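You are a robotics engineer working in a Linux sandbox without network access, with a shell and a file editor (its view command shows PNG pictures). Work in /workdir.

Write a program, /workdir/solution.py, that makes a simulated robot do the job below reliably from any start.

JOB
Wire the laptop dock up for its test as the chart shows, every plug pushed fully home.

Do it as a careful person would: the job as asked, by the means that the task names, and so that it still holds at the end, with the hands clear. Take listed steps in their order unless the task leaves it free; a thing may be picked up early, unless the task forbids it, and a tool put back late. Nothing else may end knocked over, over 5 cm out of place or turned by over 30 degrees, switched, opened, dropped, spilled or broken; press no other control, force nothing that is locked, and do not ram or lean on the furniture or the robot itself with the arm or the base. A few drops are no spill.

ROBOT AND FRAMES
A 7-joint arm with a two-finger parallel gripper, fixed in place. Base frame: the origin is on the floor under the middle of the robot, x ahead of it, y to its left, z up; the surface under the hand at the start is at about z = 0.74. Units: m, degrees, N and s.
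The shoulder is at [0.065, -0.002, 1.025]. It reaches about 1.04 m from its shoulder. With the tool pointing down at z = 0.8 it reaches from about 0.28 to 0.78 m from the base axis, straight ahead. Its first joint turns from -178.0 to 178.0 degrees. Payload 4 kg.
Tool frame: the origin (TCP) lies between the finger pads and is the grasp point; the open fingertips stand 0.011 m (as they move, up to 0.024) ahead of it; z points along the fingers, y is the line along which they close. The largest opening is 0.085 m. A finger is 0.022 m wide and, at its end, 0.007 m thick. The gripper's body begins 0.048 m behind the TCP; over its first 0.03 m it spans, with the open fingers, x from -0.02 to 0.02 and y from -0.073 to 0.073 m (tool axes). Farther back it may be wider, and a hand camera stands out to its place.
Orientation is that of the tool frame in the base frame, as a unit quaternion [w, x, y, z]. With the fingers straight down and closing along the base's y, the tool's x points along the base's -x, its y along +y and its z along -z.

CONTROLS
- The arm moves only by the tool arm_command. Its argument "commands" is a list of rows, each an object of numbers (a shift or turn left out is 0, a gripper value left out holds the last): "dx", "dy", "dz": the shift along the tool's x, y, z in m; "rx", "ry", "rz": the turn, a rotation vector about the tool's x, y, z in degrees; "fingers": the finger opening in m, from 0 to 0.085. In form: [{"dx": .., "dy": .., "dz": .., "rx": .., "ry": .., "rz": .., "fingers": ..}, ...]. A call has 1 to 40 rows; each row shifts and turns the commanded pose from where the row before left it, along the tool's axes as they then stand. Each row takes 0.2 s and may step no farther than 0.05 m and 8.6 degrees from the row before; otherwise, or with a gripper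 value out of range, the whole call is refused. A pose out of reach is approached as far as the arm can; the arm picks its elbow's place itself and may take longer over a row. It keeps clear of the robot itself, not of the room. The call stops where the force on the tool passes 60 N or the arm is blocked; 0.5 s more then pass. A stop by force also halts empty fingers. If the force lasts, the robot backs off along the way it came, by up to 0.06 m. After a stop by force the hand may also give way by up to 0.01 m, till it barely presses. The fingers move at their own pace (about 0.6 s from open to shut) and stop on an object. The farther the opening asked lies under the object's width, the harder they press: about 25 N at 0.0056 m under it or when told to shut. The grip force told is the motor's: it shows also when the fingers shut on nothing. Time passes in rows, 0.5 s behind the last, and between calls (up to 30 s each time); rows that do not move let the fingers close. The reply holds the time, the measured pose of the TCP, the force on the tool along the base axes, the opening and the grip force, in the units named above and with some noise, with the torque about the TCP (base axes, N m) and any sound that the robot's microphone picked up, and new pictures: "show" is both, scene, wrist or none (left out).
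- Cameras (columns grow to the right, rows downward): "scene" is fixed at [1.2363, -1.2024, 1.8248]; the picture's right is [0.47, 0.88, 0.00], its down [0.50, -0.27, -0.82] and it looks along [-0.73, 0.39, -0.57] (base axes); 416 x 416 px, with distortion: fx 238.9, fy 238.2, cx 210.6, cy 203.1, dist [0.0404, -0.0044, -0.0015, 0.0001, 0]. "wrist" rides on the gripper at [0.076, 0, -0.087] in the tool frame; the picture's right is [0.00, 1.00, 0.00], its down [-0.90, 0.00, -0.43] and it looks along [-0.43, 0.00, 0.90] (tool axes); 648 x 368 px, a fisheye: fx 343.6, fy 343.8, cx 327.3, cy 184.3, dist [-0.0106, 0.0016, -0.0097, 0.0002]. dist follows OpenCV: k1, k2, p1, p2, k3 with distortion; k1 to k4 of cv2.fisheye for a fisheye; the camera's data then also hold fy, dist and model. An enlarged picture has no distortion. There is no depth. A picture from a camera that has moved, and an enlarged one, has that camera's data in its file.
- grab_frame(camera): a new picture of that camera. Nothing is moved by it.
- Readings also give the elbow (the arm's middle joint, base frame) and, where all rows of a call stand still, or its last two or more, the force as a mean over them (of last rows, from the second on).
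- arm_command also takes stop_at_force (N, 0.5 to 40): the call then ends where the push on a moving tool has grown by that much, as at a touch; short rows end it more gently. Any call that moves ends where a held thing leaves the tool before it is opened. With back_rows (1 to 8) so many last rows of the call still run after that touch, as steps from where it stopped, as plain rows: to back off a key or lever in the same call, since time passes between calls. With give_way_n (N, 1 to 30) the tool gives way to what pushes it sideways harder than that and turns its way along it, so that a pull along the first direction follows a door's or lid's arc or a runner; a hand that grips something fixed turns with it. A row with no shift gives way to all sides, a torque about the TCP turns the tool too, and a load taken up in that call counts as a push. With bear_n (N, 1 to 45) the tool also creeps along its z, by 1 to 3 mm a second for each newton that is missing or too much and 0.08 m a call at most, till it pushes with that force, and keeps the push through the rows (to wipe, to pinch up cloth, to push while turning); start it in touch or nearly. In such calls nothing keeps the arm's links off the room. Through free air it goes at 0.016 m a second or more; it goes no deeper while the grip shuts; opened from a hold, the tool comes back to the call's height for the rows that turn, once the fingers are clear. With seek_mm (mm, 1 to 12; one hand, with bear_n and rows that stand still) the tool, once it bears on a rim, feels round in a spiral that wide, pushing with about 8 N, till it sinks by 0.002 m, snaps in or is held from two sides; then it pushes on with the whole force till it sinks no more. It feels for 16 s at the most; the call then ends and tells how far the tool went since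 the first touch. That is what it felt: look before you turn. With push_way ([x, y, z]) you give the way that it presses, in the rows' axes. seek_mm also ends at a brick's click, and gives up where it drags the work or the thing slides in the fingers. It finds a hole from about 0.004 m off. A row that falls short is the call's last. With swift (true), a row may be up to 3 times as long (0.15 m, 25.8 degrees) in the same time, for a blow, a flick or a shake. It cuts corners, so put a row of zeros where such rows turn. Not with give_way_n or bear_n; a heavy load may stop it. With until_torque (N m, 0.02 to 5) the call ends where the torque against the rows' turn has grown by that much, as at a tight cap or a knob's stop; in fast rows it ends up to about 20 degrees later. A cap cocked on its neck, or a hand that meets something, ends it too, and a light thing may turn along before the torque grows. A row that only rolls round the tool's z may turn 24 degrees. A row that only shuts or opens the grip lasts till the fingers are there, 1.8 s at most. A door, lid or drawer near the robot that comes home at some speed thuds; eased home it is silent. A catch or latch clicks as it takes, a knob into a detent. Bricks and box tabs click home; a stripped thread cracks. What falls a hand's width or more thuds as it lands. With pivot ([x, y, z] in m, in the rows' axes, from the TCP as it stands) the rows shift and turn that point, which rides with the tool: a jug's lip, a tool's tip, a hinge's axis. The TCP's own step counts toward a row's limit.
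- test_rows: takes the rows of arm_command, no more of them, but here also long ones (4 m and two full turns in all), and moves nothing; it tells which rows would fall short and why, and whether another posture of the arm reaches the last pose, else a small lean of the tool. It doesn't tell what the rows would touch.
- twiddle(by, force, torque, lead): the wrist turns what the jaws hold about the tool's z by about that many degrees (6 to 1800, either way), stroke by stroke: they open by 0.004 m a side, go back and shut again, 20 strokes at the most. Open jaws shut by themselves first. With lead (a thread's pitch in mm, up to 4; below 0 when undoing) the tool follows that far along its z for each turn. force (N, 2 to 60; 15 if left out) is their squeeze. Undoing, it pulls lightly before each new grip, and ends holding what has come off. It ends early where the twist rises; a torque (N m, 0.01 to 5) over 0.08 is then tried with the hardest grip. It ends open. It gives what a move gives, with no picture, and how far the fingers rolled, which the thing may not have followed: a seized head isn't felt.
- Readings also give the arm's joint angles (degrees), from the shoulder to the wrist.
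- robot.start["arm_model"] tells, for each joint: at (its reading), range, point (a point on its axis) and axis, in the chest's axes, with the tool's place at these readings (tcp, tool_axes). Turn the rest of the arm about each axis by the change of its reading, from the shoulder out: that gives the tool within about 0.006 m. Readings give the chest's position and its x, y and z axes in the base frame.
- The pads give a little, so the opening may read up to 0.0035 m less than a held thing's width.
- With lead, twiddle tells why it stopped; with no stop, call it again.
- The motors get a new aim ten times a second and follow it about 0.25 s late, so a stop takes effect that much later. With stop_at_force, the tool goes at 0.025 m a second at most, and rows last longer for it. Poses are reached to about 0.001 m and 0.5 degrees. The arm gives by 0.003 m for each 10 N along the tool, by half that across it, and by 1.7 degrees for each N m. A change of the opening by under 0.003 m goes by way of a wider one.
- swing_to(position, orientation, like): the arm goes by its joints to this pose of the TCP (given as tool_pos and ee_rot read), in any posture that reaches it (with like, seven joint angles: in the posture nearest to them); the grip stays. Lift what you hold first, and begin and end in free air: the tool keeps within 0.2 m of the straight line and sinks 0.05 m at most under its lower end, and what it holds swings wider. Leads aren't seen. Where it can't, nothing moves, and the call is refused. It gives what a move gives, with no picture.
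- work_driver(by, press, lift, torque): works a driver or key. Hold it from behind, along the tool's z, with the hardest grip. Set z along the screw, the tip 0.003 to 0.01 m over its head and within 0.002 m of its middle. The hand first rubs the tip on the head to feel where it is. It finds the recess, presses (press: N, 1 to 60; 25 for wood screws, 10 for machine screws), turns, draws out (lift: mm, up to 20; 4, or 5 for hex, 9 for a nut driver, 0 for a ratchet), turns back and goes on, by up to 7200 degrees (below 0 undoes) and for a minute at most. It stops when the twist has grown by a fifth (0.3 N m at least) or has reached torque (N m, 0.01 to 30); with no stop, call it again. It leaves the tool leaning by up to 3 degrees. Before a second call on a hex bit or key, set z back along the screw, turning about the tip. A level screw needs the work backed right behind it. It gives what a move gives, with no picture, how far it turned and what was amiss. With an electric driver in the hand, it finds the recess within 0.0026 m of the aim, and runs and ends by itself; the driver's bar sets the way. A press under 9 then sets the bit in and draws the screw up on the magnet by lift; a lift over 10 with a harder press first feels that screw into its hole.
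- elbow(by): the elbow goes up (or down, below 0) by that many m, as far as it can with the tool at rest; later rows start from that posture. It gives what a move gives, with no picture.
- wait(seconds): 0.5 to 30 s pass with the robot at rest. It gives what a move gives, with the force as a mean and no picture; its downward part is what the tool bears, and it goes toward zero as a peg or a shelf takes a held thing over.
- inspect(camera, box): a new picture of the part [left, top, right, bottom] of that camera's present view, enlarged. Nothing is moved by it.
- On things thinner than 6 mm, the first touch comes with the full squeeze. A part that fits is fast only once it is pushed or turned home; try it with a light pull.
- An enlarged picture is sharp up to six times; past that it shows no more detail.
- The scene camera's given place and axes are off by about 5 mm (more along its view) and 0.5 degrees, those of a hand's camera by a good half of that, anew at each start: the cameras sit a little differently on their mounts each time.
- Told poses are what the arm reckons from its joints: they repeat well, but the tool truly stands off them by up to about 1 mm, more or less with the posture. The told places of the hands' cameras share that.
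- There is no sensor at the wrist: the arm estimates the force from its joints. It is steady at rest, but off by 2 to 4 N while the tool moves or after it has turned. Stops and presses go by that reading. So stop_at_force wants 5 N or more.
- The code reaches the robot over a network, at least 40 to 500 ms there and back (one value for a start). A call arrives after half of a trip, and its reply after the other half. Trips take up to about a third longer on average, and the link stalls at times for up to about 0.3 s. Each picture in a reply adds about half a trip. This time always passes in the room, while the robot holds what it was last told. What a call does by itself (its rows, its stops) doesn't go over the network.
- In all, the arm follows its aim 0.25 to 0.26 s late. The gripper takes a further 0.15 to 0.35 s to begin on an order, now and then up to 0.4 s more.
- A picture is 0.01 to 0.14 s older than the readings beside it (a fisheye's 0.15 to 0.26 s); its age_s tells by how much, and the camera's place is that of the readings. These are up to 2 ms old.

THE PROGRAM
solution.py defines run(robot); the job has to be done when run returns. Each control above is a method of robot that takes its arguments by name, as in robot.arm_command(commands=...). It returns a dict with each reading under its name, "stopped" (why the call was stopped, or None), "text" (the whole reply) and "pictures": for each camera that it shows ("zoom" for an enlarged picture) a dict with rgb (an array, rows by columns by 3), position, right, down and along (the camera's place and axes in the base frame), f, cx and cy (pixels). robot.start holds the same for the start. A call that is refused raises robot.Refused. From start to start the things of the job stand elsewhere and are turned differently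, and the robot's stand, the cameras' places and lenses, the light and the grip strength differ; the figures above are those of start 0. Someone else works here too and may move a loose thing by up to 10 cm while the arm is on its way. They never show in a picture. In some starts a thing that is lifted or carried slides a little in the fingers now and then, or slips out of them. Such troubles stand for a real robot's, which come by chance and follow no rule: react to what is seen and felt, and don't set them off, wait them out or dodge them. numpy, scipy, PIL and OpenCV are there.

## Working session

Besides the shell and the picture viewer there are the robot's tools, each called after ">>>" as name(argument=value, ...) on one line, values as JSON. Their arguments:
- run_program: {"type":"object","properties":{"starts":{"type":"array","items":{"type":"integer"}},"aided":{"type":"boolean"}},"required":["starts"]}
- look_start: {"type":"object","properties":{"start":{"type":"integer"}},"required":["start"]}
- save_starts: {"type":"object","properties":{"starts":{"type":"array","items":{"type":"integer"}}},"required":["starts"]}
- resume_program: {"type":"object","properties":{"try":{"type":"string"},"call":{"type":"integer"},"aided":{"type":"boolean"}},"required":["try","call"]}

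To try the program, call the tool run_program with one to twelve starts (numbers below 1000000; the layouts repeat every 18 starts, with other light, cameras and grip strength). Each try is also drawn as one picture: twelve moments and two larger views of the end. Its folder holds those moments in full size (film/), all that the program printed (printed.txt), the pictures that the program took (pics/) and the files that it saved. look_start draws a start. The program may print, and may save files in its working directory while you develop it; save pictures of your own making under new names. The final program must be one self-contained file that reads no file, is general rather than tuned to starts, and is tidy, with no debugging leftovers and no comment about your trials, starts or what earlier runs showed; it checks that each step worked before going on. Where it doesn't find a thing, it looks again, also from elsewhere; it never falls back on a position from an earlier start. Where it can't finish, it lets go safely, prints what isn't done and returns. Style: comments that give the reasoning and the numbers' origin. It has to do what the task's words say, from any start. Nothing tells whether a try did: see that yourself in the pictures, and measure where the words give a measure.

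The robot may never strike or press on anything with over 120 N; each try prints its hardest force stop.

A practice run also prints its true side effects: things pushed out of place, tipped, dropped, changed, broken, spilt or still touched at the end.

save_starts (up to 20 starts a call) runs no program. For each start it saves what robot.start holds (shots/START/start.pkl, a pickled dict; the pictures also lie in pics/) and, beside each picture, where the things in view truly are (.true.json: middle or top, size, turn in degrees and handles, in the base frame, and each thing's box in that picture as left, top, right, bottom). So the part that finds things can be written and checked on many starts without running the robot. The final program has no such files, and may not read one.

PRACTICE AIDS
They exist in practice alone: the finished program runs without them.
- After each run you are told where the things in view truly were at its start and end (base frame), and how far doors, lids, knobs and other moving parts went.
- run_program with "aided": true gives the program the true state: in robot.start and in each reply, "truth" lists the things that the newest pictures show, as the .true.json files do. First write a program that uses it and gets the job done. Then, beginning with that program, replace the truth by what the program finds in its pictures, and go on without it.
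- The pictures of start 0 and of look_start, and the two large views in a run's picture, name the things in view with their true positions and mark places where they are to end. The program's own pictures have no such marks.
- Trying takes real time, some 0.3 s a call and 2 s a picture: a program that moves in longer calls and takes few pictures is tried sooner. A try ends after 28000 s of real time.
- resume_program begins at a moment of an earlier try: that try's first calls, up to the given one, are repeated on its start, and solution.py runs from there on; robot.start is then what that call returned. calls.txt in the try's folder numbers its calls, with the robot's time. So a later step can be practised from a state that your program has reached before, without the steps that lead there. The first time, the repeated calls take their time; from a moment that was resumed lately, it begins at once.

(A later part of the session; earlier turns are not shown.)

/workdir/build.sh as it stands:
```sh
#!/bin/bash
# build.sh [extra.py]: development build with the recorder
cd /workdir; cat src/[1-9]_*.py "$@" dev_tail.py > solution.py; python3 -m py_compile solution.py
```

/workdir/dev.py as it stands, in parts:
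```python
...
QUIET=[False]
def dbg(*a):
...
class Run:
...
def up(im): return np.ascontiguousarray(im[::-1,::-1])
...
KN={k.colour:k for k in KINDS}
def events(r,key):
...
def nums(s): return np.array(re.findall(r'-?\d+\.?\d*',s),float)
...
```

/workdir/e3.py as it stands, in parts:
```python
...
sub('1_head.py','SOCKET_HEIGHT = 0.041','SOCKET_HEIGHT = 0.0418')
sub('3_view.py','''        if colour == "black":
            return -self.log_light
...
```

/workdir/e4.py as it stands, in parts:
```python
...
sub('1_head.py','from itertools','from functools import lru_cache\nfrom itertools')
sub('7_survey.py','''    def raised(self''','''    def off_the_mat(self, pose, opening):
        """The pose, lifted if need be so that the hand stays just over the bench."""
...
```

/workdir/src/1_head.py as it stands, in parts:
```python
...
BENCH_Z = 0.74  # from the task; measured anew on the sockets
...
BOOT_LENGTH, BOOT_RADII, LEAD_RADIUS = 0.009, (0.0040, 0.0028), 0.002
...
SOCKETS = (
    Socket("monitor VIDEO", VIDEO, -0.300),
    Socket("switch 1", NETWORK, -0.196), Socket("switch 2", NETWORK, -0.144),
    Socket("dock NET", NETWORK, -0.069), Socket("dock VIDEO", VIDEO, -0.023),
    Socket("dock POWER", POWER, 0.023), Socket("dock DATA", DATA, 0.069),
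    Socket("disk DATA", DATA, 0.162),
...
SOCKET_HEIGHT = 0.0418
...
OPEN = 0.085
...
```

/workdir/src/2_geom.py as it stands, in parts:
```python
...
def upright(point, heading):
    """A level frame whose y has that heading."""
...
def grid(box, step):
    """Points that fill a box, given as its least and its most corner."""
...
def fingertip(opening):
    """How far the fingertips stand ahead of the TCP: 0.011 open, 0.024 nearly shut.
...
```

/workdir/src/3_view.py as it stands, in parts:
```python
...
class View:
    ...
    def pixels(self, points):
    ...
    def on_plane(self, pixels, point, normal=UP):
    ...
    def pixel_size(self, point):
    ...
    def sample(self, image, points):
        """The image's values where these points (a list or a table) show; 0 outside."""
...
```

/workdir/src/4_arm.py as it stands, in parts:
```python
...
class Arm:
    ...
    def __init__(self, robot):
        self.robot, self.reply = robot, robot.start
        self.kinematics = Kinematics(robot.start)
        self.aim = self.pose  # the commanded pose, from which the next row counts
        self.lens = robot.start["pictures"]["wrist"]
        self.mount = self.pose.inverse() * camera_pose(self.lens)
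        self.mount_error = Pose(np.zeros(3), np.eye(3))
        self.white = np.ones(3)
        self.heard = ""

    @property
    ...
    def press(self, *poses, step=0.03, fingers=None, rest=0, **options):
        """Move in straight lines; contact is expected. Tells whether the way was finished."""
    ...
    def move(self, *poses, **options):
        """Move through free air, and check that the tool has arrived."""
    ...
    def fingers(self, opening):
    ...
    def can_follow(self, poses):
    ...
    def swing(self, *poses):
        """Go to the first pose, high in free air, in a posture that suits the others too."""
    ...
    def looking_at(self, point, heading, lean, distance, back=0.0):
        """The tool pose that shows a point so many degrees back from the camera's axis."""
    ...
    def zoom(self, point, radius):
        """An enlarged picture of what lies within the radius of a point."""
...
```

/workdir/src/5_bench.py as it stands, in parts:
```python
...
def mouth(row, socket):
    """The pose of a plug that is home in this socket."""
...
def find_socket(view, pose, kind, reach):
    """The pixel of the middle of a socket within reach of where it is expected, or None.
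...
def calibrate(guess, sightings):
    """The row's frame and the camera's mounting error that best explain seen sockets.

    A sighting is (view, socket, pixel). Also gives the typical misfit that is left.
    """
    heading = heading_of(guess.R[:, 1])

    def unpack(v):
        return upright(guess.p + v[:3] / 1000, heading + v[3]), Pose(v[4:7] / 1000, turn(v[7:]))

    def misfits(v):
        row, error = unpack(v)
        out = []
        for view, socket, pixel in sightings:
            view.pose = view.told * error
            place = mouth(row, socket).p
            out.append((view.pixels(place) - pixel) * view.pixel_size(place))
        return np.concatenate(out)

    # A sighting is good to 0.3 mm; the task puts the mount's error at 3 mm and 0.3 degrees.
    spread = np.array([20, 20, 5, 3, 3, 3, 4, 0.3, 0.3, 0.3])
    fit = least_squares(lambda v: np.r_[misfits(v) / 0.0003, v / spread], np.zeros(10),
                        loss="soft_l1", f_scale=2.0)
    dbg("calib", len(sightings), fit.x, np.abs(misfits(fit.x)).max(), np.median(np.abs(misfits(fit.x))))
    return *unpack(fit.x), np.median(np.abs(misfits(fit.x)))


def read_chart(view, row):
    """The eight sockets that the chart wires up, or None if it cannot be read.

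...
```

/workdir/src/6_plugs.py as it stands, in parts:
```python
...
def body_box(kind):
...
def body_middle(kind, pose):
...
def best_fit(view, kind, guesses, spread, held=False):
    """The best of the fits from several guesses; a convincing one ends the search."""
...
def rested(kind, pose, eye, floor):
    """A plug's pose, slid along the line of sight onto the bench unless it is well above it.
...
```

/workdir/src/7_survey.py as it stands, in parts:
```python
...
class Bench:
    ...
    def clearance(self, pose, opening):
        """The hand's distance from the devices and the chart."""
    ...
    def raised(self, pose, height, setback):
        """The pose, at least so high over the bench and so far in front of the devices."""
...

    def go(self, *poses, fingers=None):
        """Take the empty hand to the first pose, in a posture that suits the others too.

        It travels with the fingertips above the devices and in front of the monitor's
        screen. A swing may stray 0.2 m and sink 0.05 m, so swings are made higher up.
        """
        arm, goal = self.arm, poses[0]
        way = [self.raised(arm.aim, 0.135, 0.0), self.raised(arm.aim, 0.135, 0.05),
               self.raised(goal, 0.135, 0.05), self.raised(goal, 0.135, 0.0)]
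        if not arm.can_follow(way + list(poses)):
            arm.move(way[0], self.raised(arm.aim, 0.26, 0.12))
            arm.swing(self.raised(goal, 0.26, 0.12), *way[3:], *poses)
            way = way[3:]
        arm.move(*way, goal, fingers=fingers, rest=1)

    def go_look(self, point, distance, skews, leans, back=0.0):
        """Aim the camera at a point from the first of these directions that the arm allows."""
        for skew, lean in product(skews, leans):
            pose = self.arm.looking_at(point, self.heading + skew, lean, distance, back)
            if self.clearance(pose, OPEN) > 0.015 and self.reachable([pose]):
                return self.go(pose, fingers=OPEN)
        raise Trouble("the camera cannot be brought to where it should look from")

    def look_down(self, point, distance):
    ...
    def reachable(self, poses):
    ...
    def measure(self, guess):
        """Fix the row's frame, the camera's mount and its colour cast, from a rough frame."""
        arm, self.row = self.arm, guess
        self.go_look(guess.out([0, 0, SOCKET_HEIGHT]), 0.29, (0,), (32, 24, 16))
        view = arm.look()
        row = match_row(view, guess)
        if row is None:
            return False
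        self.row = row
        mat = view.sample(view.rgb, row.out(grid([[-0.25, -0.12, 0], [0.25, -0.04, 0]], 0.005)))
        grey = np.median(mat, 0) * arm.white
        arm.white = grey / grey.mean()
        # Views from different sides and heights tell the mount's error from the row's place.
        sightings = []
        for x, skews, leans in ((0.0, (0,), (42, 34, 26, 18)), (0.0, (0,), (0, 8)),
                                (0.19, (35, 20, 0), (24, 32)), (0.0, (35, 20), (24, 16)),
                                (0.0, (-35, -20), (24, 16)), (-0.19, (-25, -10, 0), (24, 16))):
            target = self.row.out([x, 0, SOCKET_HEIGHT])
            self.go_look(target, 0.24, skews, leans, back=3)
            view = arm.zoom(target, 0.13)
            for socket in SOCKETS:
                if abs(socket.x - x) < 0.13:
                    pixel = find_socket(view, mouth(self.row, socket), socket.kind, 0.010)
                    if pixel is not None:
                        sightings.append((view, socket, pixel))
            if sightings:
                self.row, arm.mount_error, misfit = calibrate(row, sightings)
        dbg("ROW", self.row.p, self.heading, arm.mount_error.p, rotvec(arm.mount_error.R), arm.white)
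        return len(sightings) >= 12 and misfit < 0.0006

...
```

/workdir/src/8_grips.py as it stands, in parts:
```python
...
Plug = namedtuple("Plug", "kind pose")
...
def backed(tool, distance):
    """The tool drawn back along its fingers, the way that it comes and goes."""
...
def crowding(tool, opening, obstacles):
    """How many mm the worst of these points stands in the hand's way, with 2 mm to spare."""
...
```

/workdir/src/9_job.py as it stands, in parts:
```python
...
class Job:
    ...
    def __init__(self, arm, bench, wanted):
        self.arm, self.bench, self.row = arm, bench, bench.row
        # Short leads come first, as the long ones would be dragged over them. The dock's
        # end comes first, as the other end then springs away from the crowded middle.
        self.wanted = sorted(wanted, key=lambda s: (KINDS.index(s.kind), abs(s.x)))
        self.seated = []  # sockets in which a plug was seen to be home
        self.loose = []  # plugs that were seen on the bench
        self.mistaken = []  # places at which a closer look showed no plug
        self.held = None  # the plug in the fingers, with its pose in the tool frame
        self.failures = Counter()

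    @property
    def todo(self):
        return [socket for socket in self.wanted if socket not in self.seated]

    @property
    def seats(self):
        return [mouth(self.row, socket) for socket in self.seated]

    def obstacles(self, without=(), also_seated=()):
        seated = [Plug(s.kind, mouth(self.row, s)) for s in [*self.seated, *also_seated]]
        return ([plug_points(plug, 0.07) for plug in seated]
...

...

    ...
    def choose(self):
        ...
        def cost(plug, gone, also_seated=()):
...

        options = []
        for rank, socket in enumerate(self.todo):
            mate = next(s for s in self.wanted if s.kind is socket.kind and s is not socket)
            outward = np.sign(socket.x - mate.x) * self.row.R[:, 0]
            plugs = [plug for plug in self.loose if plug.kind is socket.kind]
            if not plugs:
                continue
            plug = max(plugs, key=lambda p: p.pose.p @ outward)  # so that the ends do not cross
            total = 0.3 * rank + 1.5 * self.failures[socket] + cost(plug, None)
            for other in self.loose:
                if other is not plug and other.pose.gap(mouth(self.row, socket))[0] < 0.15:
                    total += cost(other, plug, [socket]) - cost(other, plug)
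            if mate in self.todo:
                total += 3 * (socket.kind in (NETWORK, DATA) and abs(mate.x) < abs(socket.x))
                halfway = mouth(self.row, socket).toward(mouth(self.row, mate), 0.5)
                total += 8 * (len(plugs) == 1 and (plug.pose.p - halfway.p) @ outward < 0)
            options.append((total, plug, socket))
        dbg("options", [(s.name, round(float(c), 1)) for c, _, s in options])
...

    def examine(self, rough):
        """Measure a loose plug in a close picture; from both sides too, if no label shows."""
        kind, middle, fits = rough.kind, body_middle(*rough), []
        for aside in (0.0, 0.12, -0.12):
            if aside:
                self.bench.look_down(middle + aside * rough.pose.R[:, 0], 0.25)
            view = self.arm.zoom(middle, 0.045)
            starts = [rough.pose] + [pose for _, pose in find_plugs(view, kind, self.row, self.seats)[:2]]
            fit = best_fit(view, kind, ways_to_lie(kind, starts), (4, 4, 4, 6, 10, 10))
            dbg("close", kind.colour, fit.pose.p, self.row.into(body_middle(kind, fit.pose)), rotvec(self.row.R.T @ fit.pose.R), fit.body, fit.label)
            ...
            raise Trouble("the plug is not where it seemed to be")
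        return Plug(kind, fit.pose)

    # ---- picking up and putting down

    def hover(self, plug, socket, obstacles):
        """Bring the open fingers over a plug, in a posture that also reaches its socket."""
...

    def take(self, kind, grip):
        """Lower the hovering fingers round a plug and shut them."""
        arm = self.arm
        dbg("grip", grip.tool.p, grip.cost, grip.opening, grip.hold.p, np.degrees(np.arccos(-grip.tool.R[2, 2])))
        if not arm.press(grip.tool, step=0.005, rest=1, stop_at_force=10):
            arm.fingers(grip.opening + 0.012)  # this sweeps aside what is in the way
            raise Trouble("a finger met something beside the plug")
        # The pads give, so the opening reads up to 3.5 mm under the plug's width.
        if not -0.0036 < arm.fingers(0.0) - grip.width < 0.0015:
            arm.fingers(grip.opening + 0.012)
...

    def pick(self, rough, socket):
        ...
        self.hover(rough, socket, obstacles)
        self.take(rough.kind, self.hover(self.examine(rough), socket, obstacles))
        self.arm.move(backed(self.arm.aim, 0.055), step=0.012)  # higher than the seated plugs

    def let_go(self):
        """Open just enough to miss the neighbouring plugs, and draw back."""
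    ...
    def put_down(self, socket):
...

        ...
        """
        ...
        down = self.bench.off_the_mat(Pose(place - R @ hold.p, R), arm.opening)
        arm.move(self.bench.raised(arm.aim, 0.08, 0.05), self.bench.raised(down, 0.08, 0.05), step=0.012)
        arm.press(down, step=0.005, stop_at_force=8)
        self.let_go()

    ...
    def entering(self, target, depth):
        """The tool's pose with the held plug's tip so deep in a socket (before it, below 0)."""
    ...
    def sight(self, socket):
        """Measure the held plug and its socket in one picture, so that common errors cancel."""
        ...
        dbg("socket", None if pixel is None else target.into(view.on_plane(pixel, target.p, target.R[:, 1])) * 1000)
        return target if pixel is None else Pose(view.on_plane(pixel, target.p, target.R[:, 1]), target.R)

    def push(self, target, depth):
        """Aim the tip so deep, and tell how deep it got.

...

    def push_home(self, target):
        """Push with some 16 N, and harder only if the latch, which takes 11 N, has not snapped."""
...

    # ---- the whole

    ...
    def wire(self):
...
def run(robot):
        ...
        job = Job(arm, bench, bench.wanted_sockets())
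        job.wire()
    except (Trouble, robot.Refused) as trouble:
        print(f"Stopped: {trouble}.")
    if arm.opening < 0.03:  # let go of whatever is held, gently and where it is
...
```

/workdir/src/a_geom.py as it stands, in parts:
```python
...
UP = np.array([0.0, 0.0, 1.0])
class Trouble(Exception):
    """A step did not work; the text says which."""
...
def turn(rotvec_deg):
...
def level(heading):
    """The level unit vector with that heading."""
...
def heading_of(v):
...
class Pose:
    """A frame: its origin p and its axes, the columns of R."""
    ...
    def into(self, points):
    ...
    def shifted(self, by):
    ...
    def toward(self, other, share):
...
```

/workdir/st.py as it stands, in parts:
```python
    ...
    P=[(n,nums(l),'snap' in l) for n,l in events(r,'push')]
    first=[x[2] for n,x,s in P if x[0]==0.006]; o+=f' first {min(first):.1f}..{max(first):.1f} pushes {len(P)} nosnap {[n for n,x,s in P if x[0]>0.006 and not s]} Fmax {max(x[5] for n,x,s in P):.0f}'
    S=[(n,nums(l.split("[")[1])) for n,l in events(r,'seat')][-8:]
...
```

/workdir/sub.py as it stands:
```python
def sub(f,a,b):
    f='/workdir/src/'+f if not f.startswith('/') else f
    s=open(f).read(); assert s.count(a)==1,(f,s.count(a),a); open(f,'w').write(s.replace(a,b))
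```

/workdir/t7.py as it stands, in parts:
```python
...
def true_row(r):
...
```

```bash
cd /workdir && rm -f src/a_geom.py src/c_arm0.py && cp -r src v/src_009 && cat > e5.py <<'EOF'
from sub import sub
# ---- calibration: each picture has its own small error
sub('5_bench.py','''    """The row's frame and the camera's mounting error that best explain seen sockets.

    A sighting is (view, socket, pixel). Also gives the typical misfit that is left.
    """
    heading = heading_of(guess.R[:, 1])

    def unpack(v):
        return upright(guess.p + v[:3] / 1000, heading + v[3]), Pose(v[4:7] / 1000, turn(v[7:]))

    def misfits(v):
        row, error = unpack(v)
        out = []
        for view, socket, pixel in sightings:
            view.pose = view.told * error
            place = mouth(row, socket).p
            out.append((view.pixels(place) - pixel) * view.pixel_size(place))
        return np.concatenate(out)

    # A sighting is good to 0.3 mm; the task puts the mount's error at 3 mm and 0.3 degrees.
    spread = np.array([20, 20, 5, 3, 3, 3, 4, 0.3, 0.3, 0.3])
    fit = least_squares(lambda v: np.r_[misfits(v) / 0.0003, v / spread], np.zeros(10),
                        loss="soft_l1", f_scale=2.0)
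    dbg("calib", len(sightings), fit.x, np.abs(misfits(fit.x)).max(), np.median(np.abs(misfits(fit.x))))
    return *unpack(fit.x), np.median(np.abs(misfits(fit.x)))
''','''    """The row's frame and the camera's mounting error that best explain seen sockets.

    A sighting is a view with the pixel of each socket found in it. Also gives the
    typical misfit that is left.
    """
    origin, heading = np.r_[guess.p[:2], BENCH_Z], heading_of(guess.R[:, 1])

    def unpack(v):
        errors = [Pose(e[:3] / 1000, turn(e[3:])) for e in v[4:].reshape(-1, 6)]
        return upright(origin + v[:3] / 1000, heading + v[3]), *errors

    def misfits(v):
        row, mount_error, *arm_errors = unpack(v)
        out = []
        for (view, found), arm_error in zip(sightings, arm_errors):
            view.pose = view.told * mount_error * arm_error
            places = row.out([[socket.x, 0.0, SOCKET_HEIGHT] for socket in found])
            out.append((view.pixels(places) - list(found.values())) * view.pixel_size(places[0]))
        return np.vstack(out).ravel()

    # A socket is found to 0.15 mm. The task puts the mount's error at 3 mm and 0.3 degrees,
    # and the arm's own, which differs from view to view, at up to 1 mm.
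    spread = np.r_[[20, 20, 1.5, 3], [3, 3, 4, 0.3, 0.3, 0.3], ([0.7] * 3 + [0.1] * 3) * len(sightings)]
    fit = least_squares(lambda v: np.r_[misfits(v) / 0.00015, v / spread], 0 * spread,
                        loss="soft_l1", f_scale=2.0, x_scale=spread)
    dbg("calib", sum(len(found) for _, found in sightings), fit.x[:10], np.abs(misfits(fit.x)).max(), np.median(np.abs(misfits(fit.x))))
    return *unpack(fit.x)[:2], np.median(np.abs(misfits(fit.x)))
''')
sub('7_survey.py','''            for socket in SOCKETS:
                if abs(socket.x - x) < 0.13:
                    pixel = find_socket(view, mouth(self.row, socket), socket.kind, 0.010)
                    if pixel is not None:
                        sightings.append((view, socket, pixel))
            if sightings:
                self.row, arm.mount_error, misfit = calibrate(row, sightings)
''','''            pixels = {socket: find_socket(view, mouth(self.row, socket), socket.kind, 0.010)
                      for socket in SOCKETS if abs(socket.x - x) < 0.13}
            found = {socket: pixel for socket, pixel in pixels.items() if pixel is not None}
            if found:
                sightings.append((view, found))
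                self.row, arm.mount_error, misfit = calibrate(self.row, sightings)
''')
sub('7_survey.py','return len(sightings) >= 12 and misfit < 0.0006','return sum(len(found) for _, found in sightings) >= 12 and misfit < 0.0004')
# ---- travel: prefer views that need no swing
sub('7_survey.py','''    def go(self, *poses, fingers=None):
        """Take the empty hand to the first pose, in a posture that suits the others too.

        It travels with the fingertips above the devices and in front of the monitor's
        screen. A swing may stray 0.2 m and sink 0.05 m, so swings are made higher up.
        """
        arm, goal = self.arm, poses[0]
        way = [self.raised(arm.aim, 0.135, 0.0), self.raised(arm.aim, 0.135, 0.05),
               self.raised(goal, 0.135, 0.05), self.raised(goal, 0.135, 0.0)]
        if not''','''    def route(self, goal):
        """A way with the fingertips above the devices and in front of the monitor's screen."""
        return [self.raised(self.arm.aim, 0.135, 0.0), self.raised(self.arm.aim, 0.135, 0.05),
                self.raised(goal, 0.135, 0.05), self.raised(goal, 0.135, 0.0)]

    def go(self, *poses, fingers=None):
        """Take the empty hand to the first pose, in a posture that suits the others too.

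        A swing may stray 0.2 m and sink 0.05 m, so swings are made higher up.
        """
        arm, goal, way = self.arm, poses[0], self.route(poses[0])
        if not''')
sub('7_survey.py','''        """Aim the camera at a point from the first of these directions that the arm allows."""
        for skew, lean in product(skews, leans):
            pose = self.arm.looking_at(point, self.heading + skew, lean, distance, back)
            if self.clearance(pose, OPEN) > 0.015 and self.reachable([pose]):
                return self.go(pose, fingers=OPEN)
        raise Trouble("the camera cannot be brought to where it should look from")
''','''        """Aim the camera at a point from one of these directions, if possible without a swing."""
        poses = [self.arm.looking_at(point, self.heading + skew, lean, distance, back)
                 for lean, skew in product(leans, skews)]
        poses = [pose for pose in poses if self.clearance(pose, OPEN) > 0.015]
        direct = (p for p in poses[:len(skews)] if self.arm.can_follow([*self.route(p), p]))
        pose = next(direct, None) or next((p for p in poses if self.reachable([p])), None)
        if pose is None:
            raise Trouble("the camera cannot be brought to where it should look from")
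        self.go(pose, fingers=OPEN)
''')
# ---- leads across a plug
sub('3_view.py','''    @property
    def unhidden(self):''','''    @property
    def sharpness(self):
        """The step in log brightness from pixel to pixel, in the colour that shows it best."""
        return np.max([ndimage.gaussian_gradient_magnitude(channel, 1.4)
                       for channel in cv2.split(np.log(self.rgb + 10.0))], 0)

    @property
    def unhidden(self):''')
s=open('src/8_grips.py').read()
s+='''def leads_beside(view, plug):
    """At which places along a plug's y other leads cross the strips where the fingers come down.

    At a lead's edge the log brightness steps by over 1 in a mm, at a shadow's by 0.3 at most.
    """
    frame = upright(plug.pose.p, heading_of(plug.pose.R[:, 1]))
    half, _, top = np.abs(frame.into(plug.pose.out(grid(body_box(plug.kind), 1)))).max(0)
    strip = grid([[half + 0.003, -0.08, top], [half + 0.011, 0.04, top]], 0.0005)
    strips = np.vstack([strip, strip * [-1, 1, 1]])
    steps = view.sample(view.sharpness * view.unhidden, frame.out(strips))
    return strips[steps * 0.001 / view.pixel_size(frame.p) > 0.65, 1]


def way_round_leads(plug, grip, leads, bench, obstacles):
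    """The tool's poses for coming down and for lifting; with no lead near, both are the grip's.

    The fingers come down at the nearest free place along the plug, and push the lead off
    as they slide to the grip. A plug is drawn back from under a lead before it is lifted.
    """
    def slid(by):
        return grip.tool.shifted(by * level(heading_of(plug.pose.R[:, 1])))

    def roomy(by):
        return (bench.clearance(slid(by), grip.opening) > 0.002
                and crowding(slid(by), grip.opening, obstacles) < 2)

    pads = plug.pose.into(grip.tool.out([0.0, 0.0, fingertip(grip.width)]))[1]
    free = [by for by in 0.004 * np.arange(-12, 10) if (np.abs(leads - pads - by) > 0.015).all()]
    down = min((by for by in free if not by or roomy(by)), key=abs, default=0.0)
    over = leads[(leads > pads + down) & (leads < plug.kind.tip)]
    out = max(-0.05, over.min() - plug.kind.tip - 0.01) if len(over) else 0.0
    dbg("leads", np.unique(np.round(leads * 500)) * 2, down, out, roomy(out))
    return slid(down), slid(out if roomy(out) else 0.0)


'''
open('src/8_grips.py','w').write(s)

J='9_job.py'
sub(J,'''        self.failures = Counter()
''','''        self.pushed = {}  # for each socket, how many pops had been heard when its plug went home
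        self.failures = Counter()
''')
sub(J,'''                    total += cost(other, plug, [socket]) - cost(other, plug)
''','''                    total += cost(other, plug, [socket]) - cost(other, plug)
                # The lead will hang between its sockets and reach the bench some 0.11 m out.
                x, y, _ = self.row.into(body_middle(*other))
                if other.kind is not plug.kind and abs(x - middle) < abs(socket.x - middle) + 0.015:
                    total += np.interp(-y, [0.08, 0.11], [0, 3])
''')
sub(J,'''            outward = np.sign(socket.x - mate.x) * self.row.R[:, 0]
''','''            middle, outward = (socket.x + mate.x) / 2, np.sign(socket.x - mate.x)
''')
sub(J,'''            plug = max(plugs, key=lambda p: p.pose.p @ outward)  # so that the ends do not cross
''','''            plug = max(plugs, key=lambda p: outward * place(p)[0])  # so that the ends do not cross
''')
sub(J,'''                x, y, _ = self.row.into(body_middle(*other))
''','''                x, y = place(other)
''')
sub(J,'''                halfway = mouth(self.row, socket).toward(mouth(self.row, mate), 0.5)
                total += 8 * (len(plugs) == 1 and (plug.pose.p - halfway.p) @ outward < 0)
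''','''                total += 8 * (len(plugs) == 1 and outward * (place(plug)[0] - middle) < 0)
''')
sub(J,'''        options = []
''','''        def place(plug):
            return self.row.into(body_middle(*plug))[:2]

        options = []
''')
sub(J,'''        """Measure a loose plug in a close picture; from both sides too, if no label shows."""
''','''        """Measure a loose plug and the leads near it; from both sides too, if no label shows."""
''')
sub(J,'''        kind, middle, fits = rough.kind, body_middle(*rough), []
        for aside in (0.0, 0.12, -0.12):
            if aside:
                self.bench.look_down(middle + aside * rough.pose.R[:, 0], 0.25)
            view = self.arm.zoom(middle, 0.045)
''','''        kind, middle, fits = rough.kind, body_middle(*rough), []
        view = from_behind = self.arm.zoom(middle, 0.05)
        for aside in (0.0, 0.12, -0.12):
            if aside:
                self.bench.look_down(middle + aside * rough.pose.R[:, 0], 0.25)
                view = self.arm.zoom(middle, 0.045)
''')
sub(J,'''        return Plug(kind, fit.pose)

''','''        plug = Plug(kind, fit.pose)
        return plug, leads_beside(from_behind, plug)

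''')
sub(J,'''    def take(self, kind, grip):
        """Lower the hovering fingers round a plug and shut them."""''','''    def take(self, kind, grip, *by_way_of):
        """Lower the hovering fingers round a plug and shut them."""''')
sub(J,'''        if not arm.press(grip.tool, step=0.005, rest=1, stop_at_force=10):''','''        if not arm.press(*by_way_of, grip.tool, step=0.005, rest=1, stop_at_force=10):''')
sub(J,'''        # The pads give, so the opening reads up to 3.5 mm under the plug's width.
        if not -0.0036 < arm.fingers(0.0) - grip.width < 0.0015:''','''        # The pads give a little; a lead, alone or beside the plug, makes 3 mm or more of a difference.
        if not -0.0025 < arm.fingers(0.0) - grip.width < 0.0015:''')
sub(J,'''        self.take(rough.kind, self.hover(self.examine(rough), socket, obstacles))
        self.arm.move(backed(self.arm.aim, 0.055), step=0.012)  # higher than the seated plugs
''','''        plug, leads = self.examine(rough)
        grip = self.hover(plug, socket, obstacles)
        down, out = way_round_leads(plug, grip, leads, self.bench, obstacles)
        self.take(plug.kind, grip, backed(down, 0.07), down)
        # 55 mm up, the plug is clear of those that are seated.
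        self.arm.move(backed(out, 0.001), backed(out, 0.055), step=0.01)
''')
sub(J,'''        return target if pixel is None else Pose(view.on_plane(pixel, target.p, target.R[:, 1]), target.R)
''','''        if pixel is None:
            return target
        return Pose(view.on_plane(pixel, target.p, target.p - view.pose.p), target.R)
''')
a=open('src/9_job.py').read()
i,j=a.index('    def push(self, target, depth):'),a.index('    # ---- the whole')
a=a[:i]+'''    def push_home(self, socket, target):
        """Push the held plug in, and let go if it went home. Tells whether it did.

        The arm yields by about 1 mm for each 2 N, so aiming deeper sets the force. The
        first push shows whether the tip is in the hole or on its rim. The second gives
        some 16 N; the third follows only if the latch, which takes 11 N, has not snapped.
        """
        arm, (kind, hold) = self.arm, self.held
        snaps = arm.heard.count("snap")
        for aim in (0.009, kind.tip + 0.008, kind.tip + 0.013):
            arm.press(self.entering(target, aim), step=0.0015, rest=2, stop_at_force=30)
            depth = target.into((arm.pose * hold).p)[1] + kind.tip
            snapped = arm.heard.count("snap") > snaps
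            dbg("push", aim, target.into((arm.pose * hold).p) * 1000 + [0, 1000 * kind.tip, 0], -np.array(arm.reply.get("mean force", arm.reply["contact_force"])) @ target.R, "snap" * snapped)
            if depth < 0.003 or (snapped and aim > kind.tip):
                break
        arm.press(arm.pose, step=0.003)  # ease off, or the freed hand would jump ahead
        if not snapped and depth < kind.tip - 0.002:
            return False
        self.pushed[socket] = arm.heard.count("pop")
        self.let_go()
        return True

    def insert(self, socket):
        """Carry the held plug to its socket, line it up and push it home."""
        arm, target = self.arm, mouth(self.row, socket)
        arm.move(backed(self.entering(target, -0.02), 0.02), step=0.012)
        # The picture tells left and right well, so after a miss it is the height that is varied.
        for rise in (0.0, 0.0, 0.002, -0.002):
            arm.move(self.entering(target, -0.02), step=0.008, rest=2)
            target = self.sight(socket).shifted(rise * UP)
            arm.move(self.entering(target, -0.012), self.entering(target, -0.004), step=0.005)
            if self.push_home(socket, target):
                return
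        raise Trouble("the plug does not find its way in")

    def is_home(self, socket):
        """Look whether a plug is fully home here; one that may stand out is pushed again.

        A gap is seen to about 1.5 mm. A plug that was felt to go home stays there unless it
        is pulled from its latch with a pop, so only a plain gap casts doubt on it.
        """
        kind, target = socket.kind, mouth(self.row, socket)
        guesses = [target.shifted(-out * target.R[:, 1]) for out in (0.0, 0.005, 0.01)]
        for _ in range(3):
            self.bench.look_down(body_middle(kind, target), 0.22)
            view = self.arm.zoom(body_middle(kind, target), 0.04)
            fit = best_fit(view, kind, guesses, (1, 5, 0.5, 2, 2, 2))
            gap = -target.into(fit.pose.p)[1]
            dbg("seat", socket.name, target.into(fit.pose.p) * 1000, fit.body, fit.label)
            if fit.body < 0.5 or gap > kind.tip:
                return False
            if gap < (0.0028 if self.pushed.get(socket) == self.arm.heard.count("pop") else 0.001):
                return True
            self.take(kind, self.hover(Plug(kind, fit.pose), socket, self.obstacles()))
            if not self.push_home(socket, target):
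                break
        raise Trouble("the plug does not stay home")

'''+a[j:]
open('src/9_job.py','w').write(a)
sub(J,'''        arm.move(self.bench.raised(arm.aim, 0.08, 0.05), self.bench.raised(down, 0.08, 0.05), step=0.012)
''','''        drawn_out = self.bench.raised(arm.aim, 0.0, 0.05)  # the tip may still be in a socket
        arm.move(drawn_out, *(self.bench.raised(p, 0.08, 0.05) for p in (drawn_out, down)), step=0.01)
''')
sub('4_arm.py','''    @property
    def force(self):
        return np.array(self.reply.get("mean force", self.reply["contact_force"]))

''','')
sub('4_arm.py','''        self.heard = ""
''','''        self.heard = ""  # all sounds so far
''')
sub(J,'''        job.wire()
''','''        job.wire()
        bench.look_down(bench.row.out([0.0, -0.06, 0.0]), 0.36)  # the hand ends well clear
''')
EOF
python3 e5.py && ./build.sh && sed -i 's/x\[0\]==0.006/x[0]==0.009/; s/x\[0\]>0.006/x[0]>0.009/' st.py && cat > t13.py <<'EOF'
from dev import *
from t7 import true_row
import time
QUIET[0]=True
for d in sorted(glob.glob('runs/009*')):
    r=Run(d); T=true_row(r); row=upright(r.row.p+[0.004,-0.005,0.004],heading_of(r.row.R[:,1])+0.5); S=[]; t0=time.time()
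    for n,x in zip([n for n,l in events(r,'calib')][-6:],(0,0,.19,0,0,-.19)):
        v=r.view(n); F={s:p for s in SOCKETS if abs(s.x-x)<0.13 and (p:=find_socket(v,mouth(r.row,s),s.kind,0.006)) is not None}
        S.append((v,F)); row,e,m=calibrate(row,S)
    o=[]
    for n,l in events(r,'close'):
        k=KN[l.split()[1]]; x=nums(l); v=r.view(n)
        pose=rested(k,Pose(x[:3],r.row.R@turn(x[6:9])),v.pose.p,r.row.p[2]); L=leads_beside(v,Plug(k,pose))
        if len(L): o.append((n,len(L),round(L.min()*1000),round(L.max()*1000)))
    print(d,(T.into(row.p)*1000).round(1),round(m*1000,2),round(time.time()-t0,1),o)
EOF
python3 t13.py
```

```text
runs/009_start1 [-0.2 -1.1 -0.2] 0.03 2.1 [(39, 29, 18, 40), (60, 356, 16, 40), (81, 138, 22, 40), (102, 29, 22, 34), (123, 88, 32, 34), (163, 40, 21, 40), (187, 81, 19, 40)]
runs/009_start10 [-0.2 -1.3  0.1] 0.01 1.9 [(38, 79, 12, 40), (59, 87, 11, 40), (80, 69, 15, 40), (101, 60, 17, 40), (129, 81, 16, 40), (155, 83, 12, 40), (179, 94, 13, 40), (209, 89, 15, 40)]
runs/009_start11 [ 0.6 -0.8  0.1] 0.01 1.8 [(40, 216, 21, 38), (61, 95, -62, -31), (103, 286, 24, 40), (141, 125, -53, -6)]
runs/009_start12 [-0.5 -0.4  0. ] 0.01 1.7 [(35, 63, 35, 40), (77, 130, 31, 33), (98, 181, 27, 40), (140, 10, 40, 40), (159, 15, -61, -52)]
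runs/009_start13 [-0.  -0.5 -0.2] 0.01 1.7 [(35, 99, 36, 40), (56, 264, 23, 40), (98, 84, 30, 40), (152, 37, 39, 40)]
runs/009_start2 [-0.6 -0.7 -0. ] 0.01 1.7 [(153, 261, 19, 39)]
runs/009_start3 [ 0.3 -1.1  0.1] 0.01 2.0 [(37, 62, 38, 40), (79, 206, 18, 37), (119, 131, 28, 40), (138, 92, -62, -28), (181, 146, 32, 37)]
runs/009_start4 [-0.6 -0.4 -0.8] 0.01 2.4 [(41, 72, 25, 30), (62, 216, 24, 40), (182, 132, -32, 9), (212, 117, -11, 3), (223, 90, -14, -4), (234, 118, -13, -5), (245, 97, -13, -6), (256, 89, -14, -7), (267, 104, -13, -6), (278, 108, -13, -6), (340, 380, -78, 40), (351, 613, -58, 34)]
runs/009_start5 [ 0.1 -1.  -0.3] 0.01 1.7 [(32, 123, 26, 39), (53, 249, 22, 40), (74, 32, -68, -56), (179, 99, 32, 38)]
runs/009_start6 [-0.9 -0.2 -1.9] 0.02 2.3 [(43, 127, 32, 35), (74, 179, 24, 40), (105, 132, 23, 40), (131, 226, 14, 32), (162, 161, 27, 40), (217, 11, -64, -52)]
runs/009_start7 [-0.  -0.4 -0.5] 0.01 1.8 [(35, 51, 38, 40), (103, 46, 34, 37), (127, 108, 16, 33), (146, 27, -68, -62), (165, 4, 40, 40)]
runs/009_start8 [ 0.  -0.9 -0.3] 0.01 1.8 [(63, 58, 34, 40), (84, 114, 27, 40), (105, 280, 20, 40), (126, 88, 37, 40)]
```

```bash
cd /workdir && python3 - <<'EOF'
from sub import sub
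sub('8_grips.py','(leads < plug.kind.tip)]','(leads < plug.kind.tip - 2 * LEAD_RADIUS)]')
EOF
./build.sh
```

```text
(no output)
```

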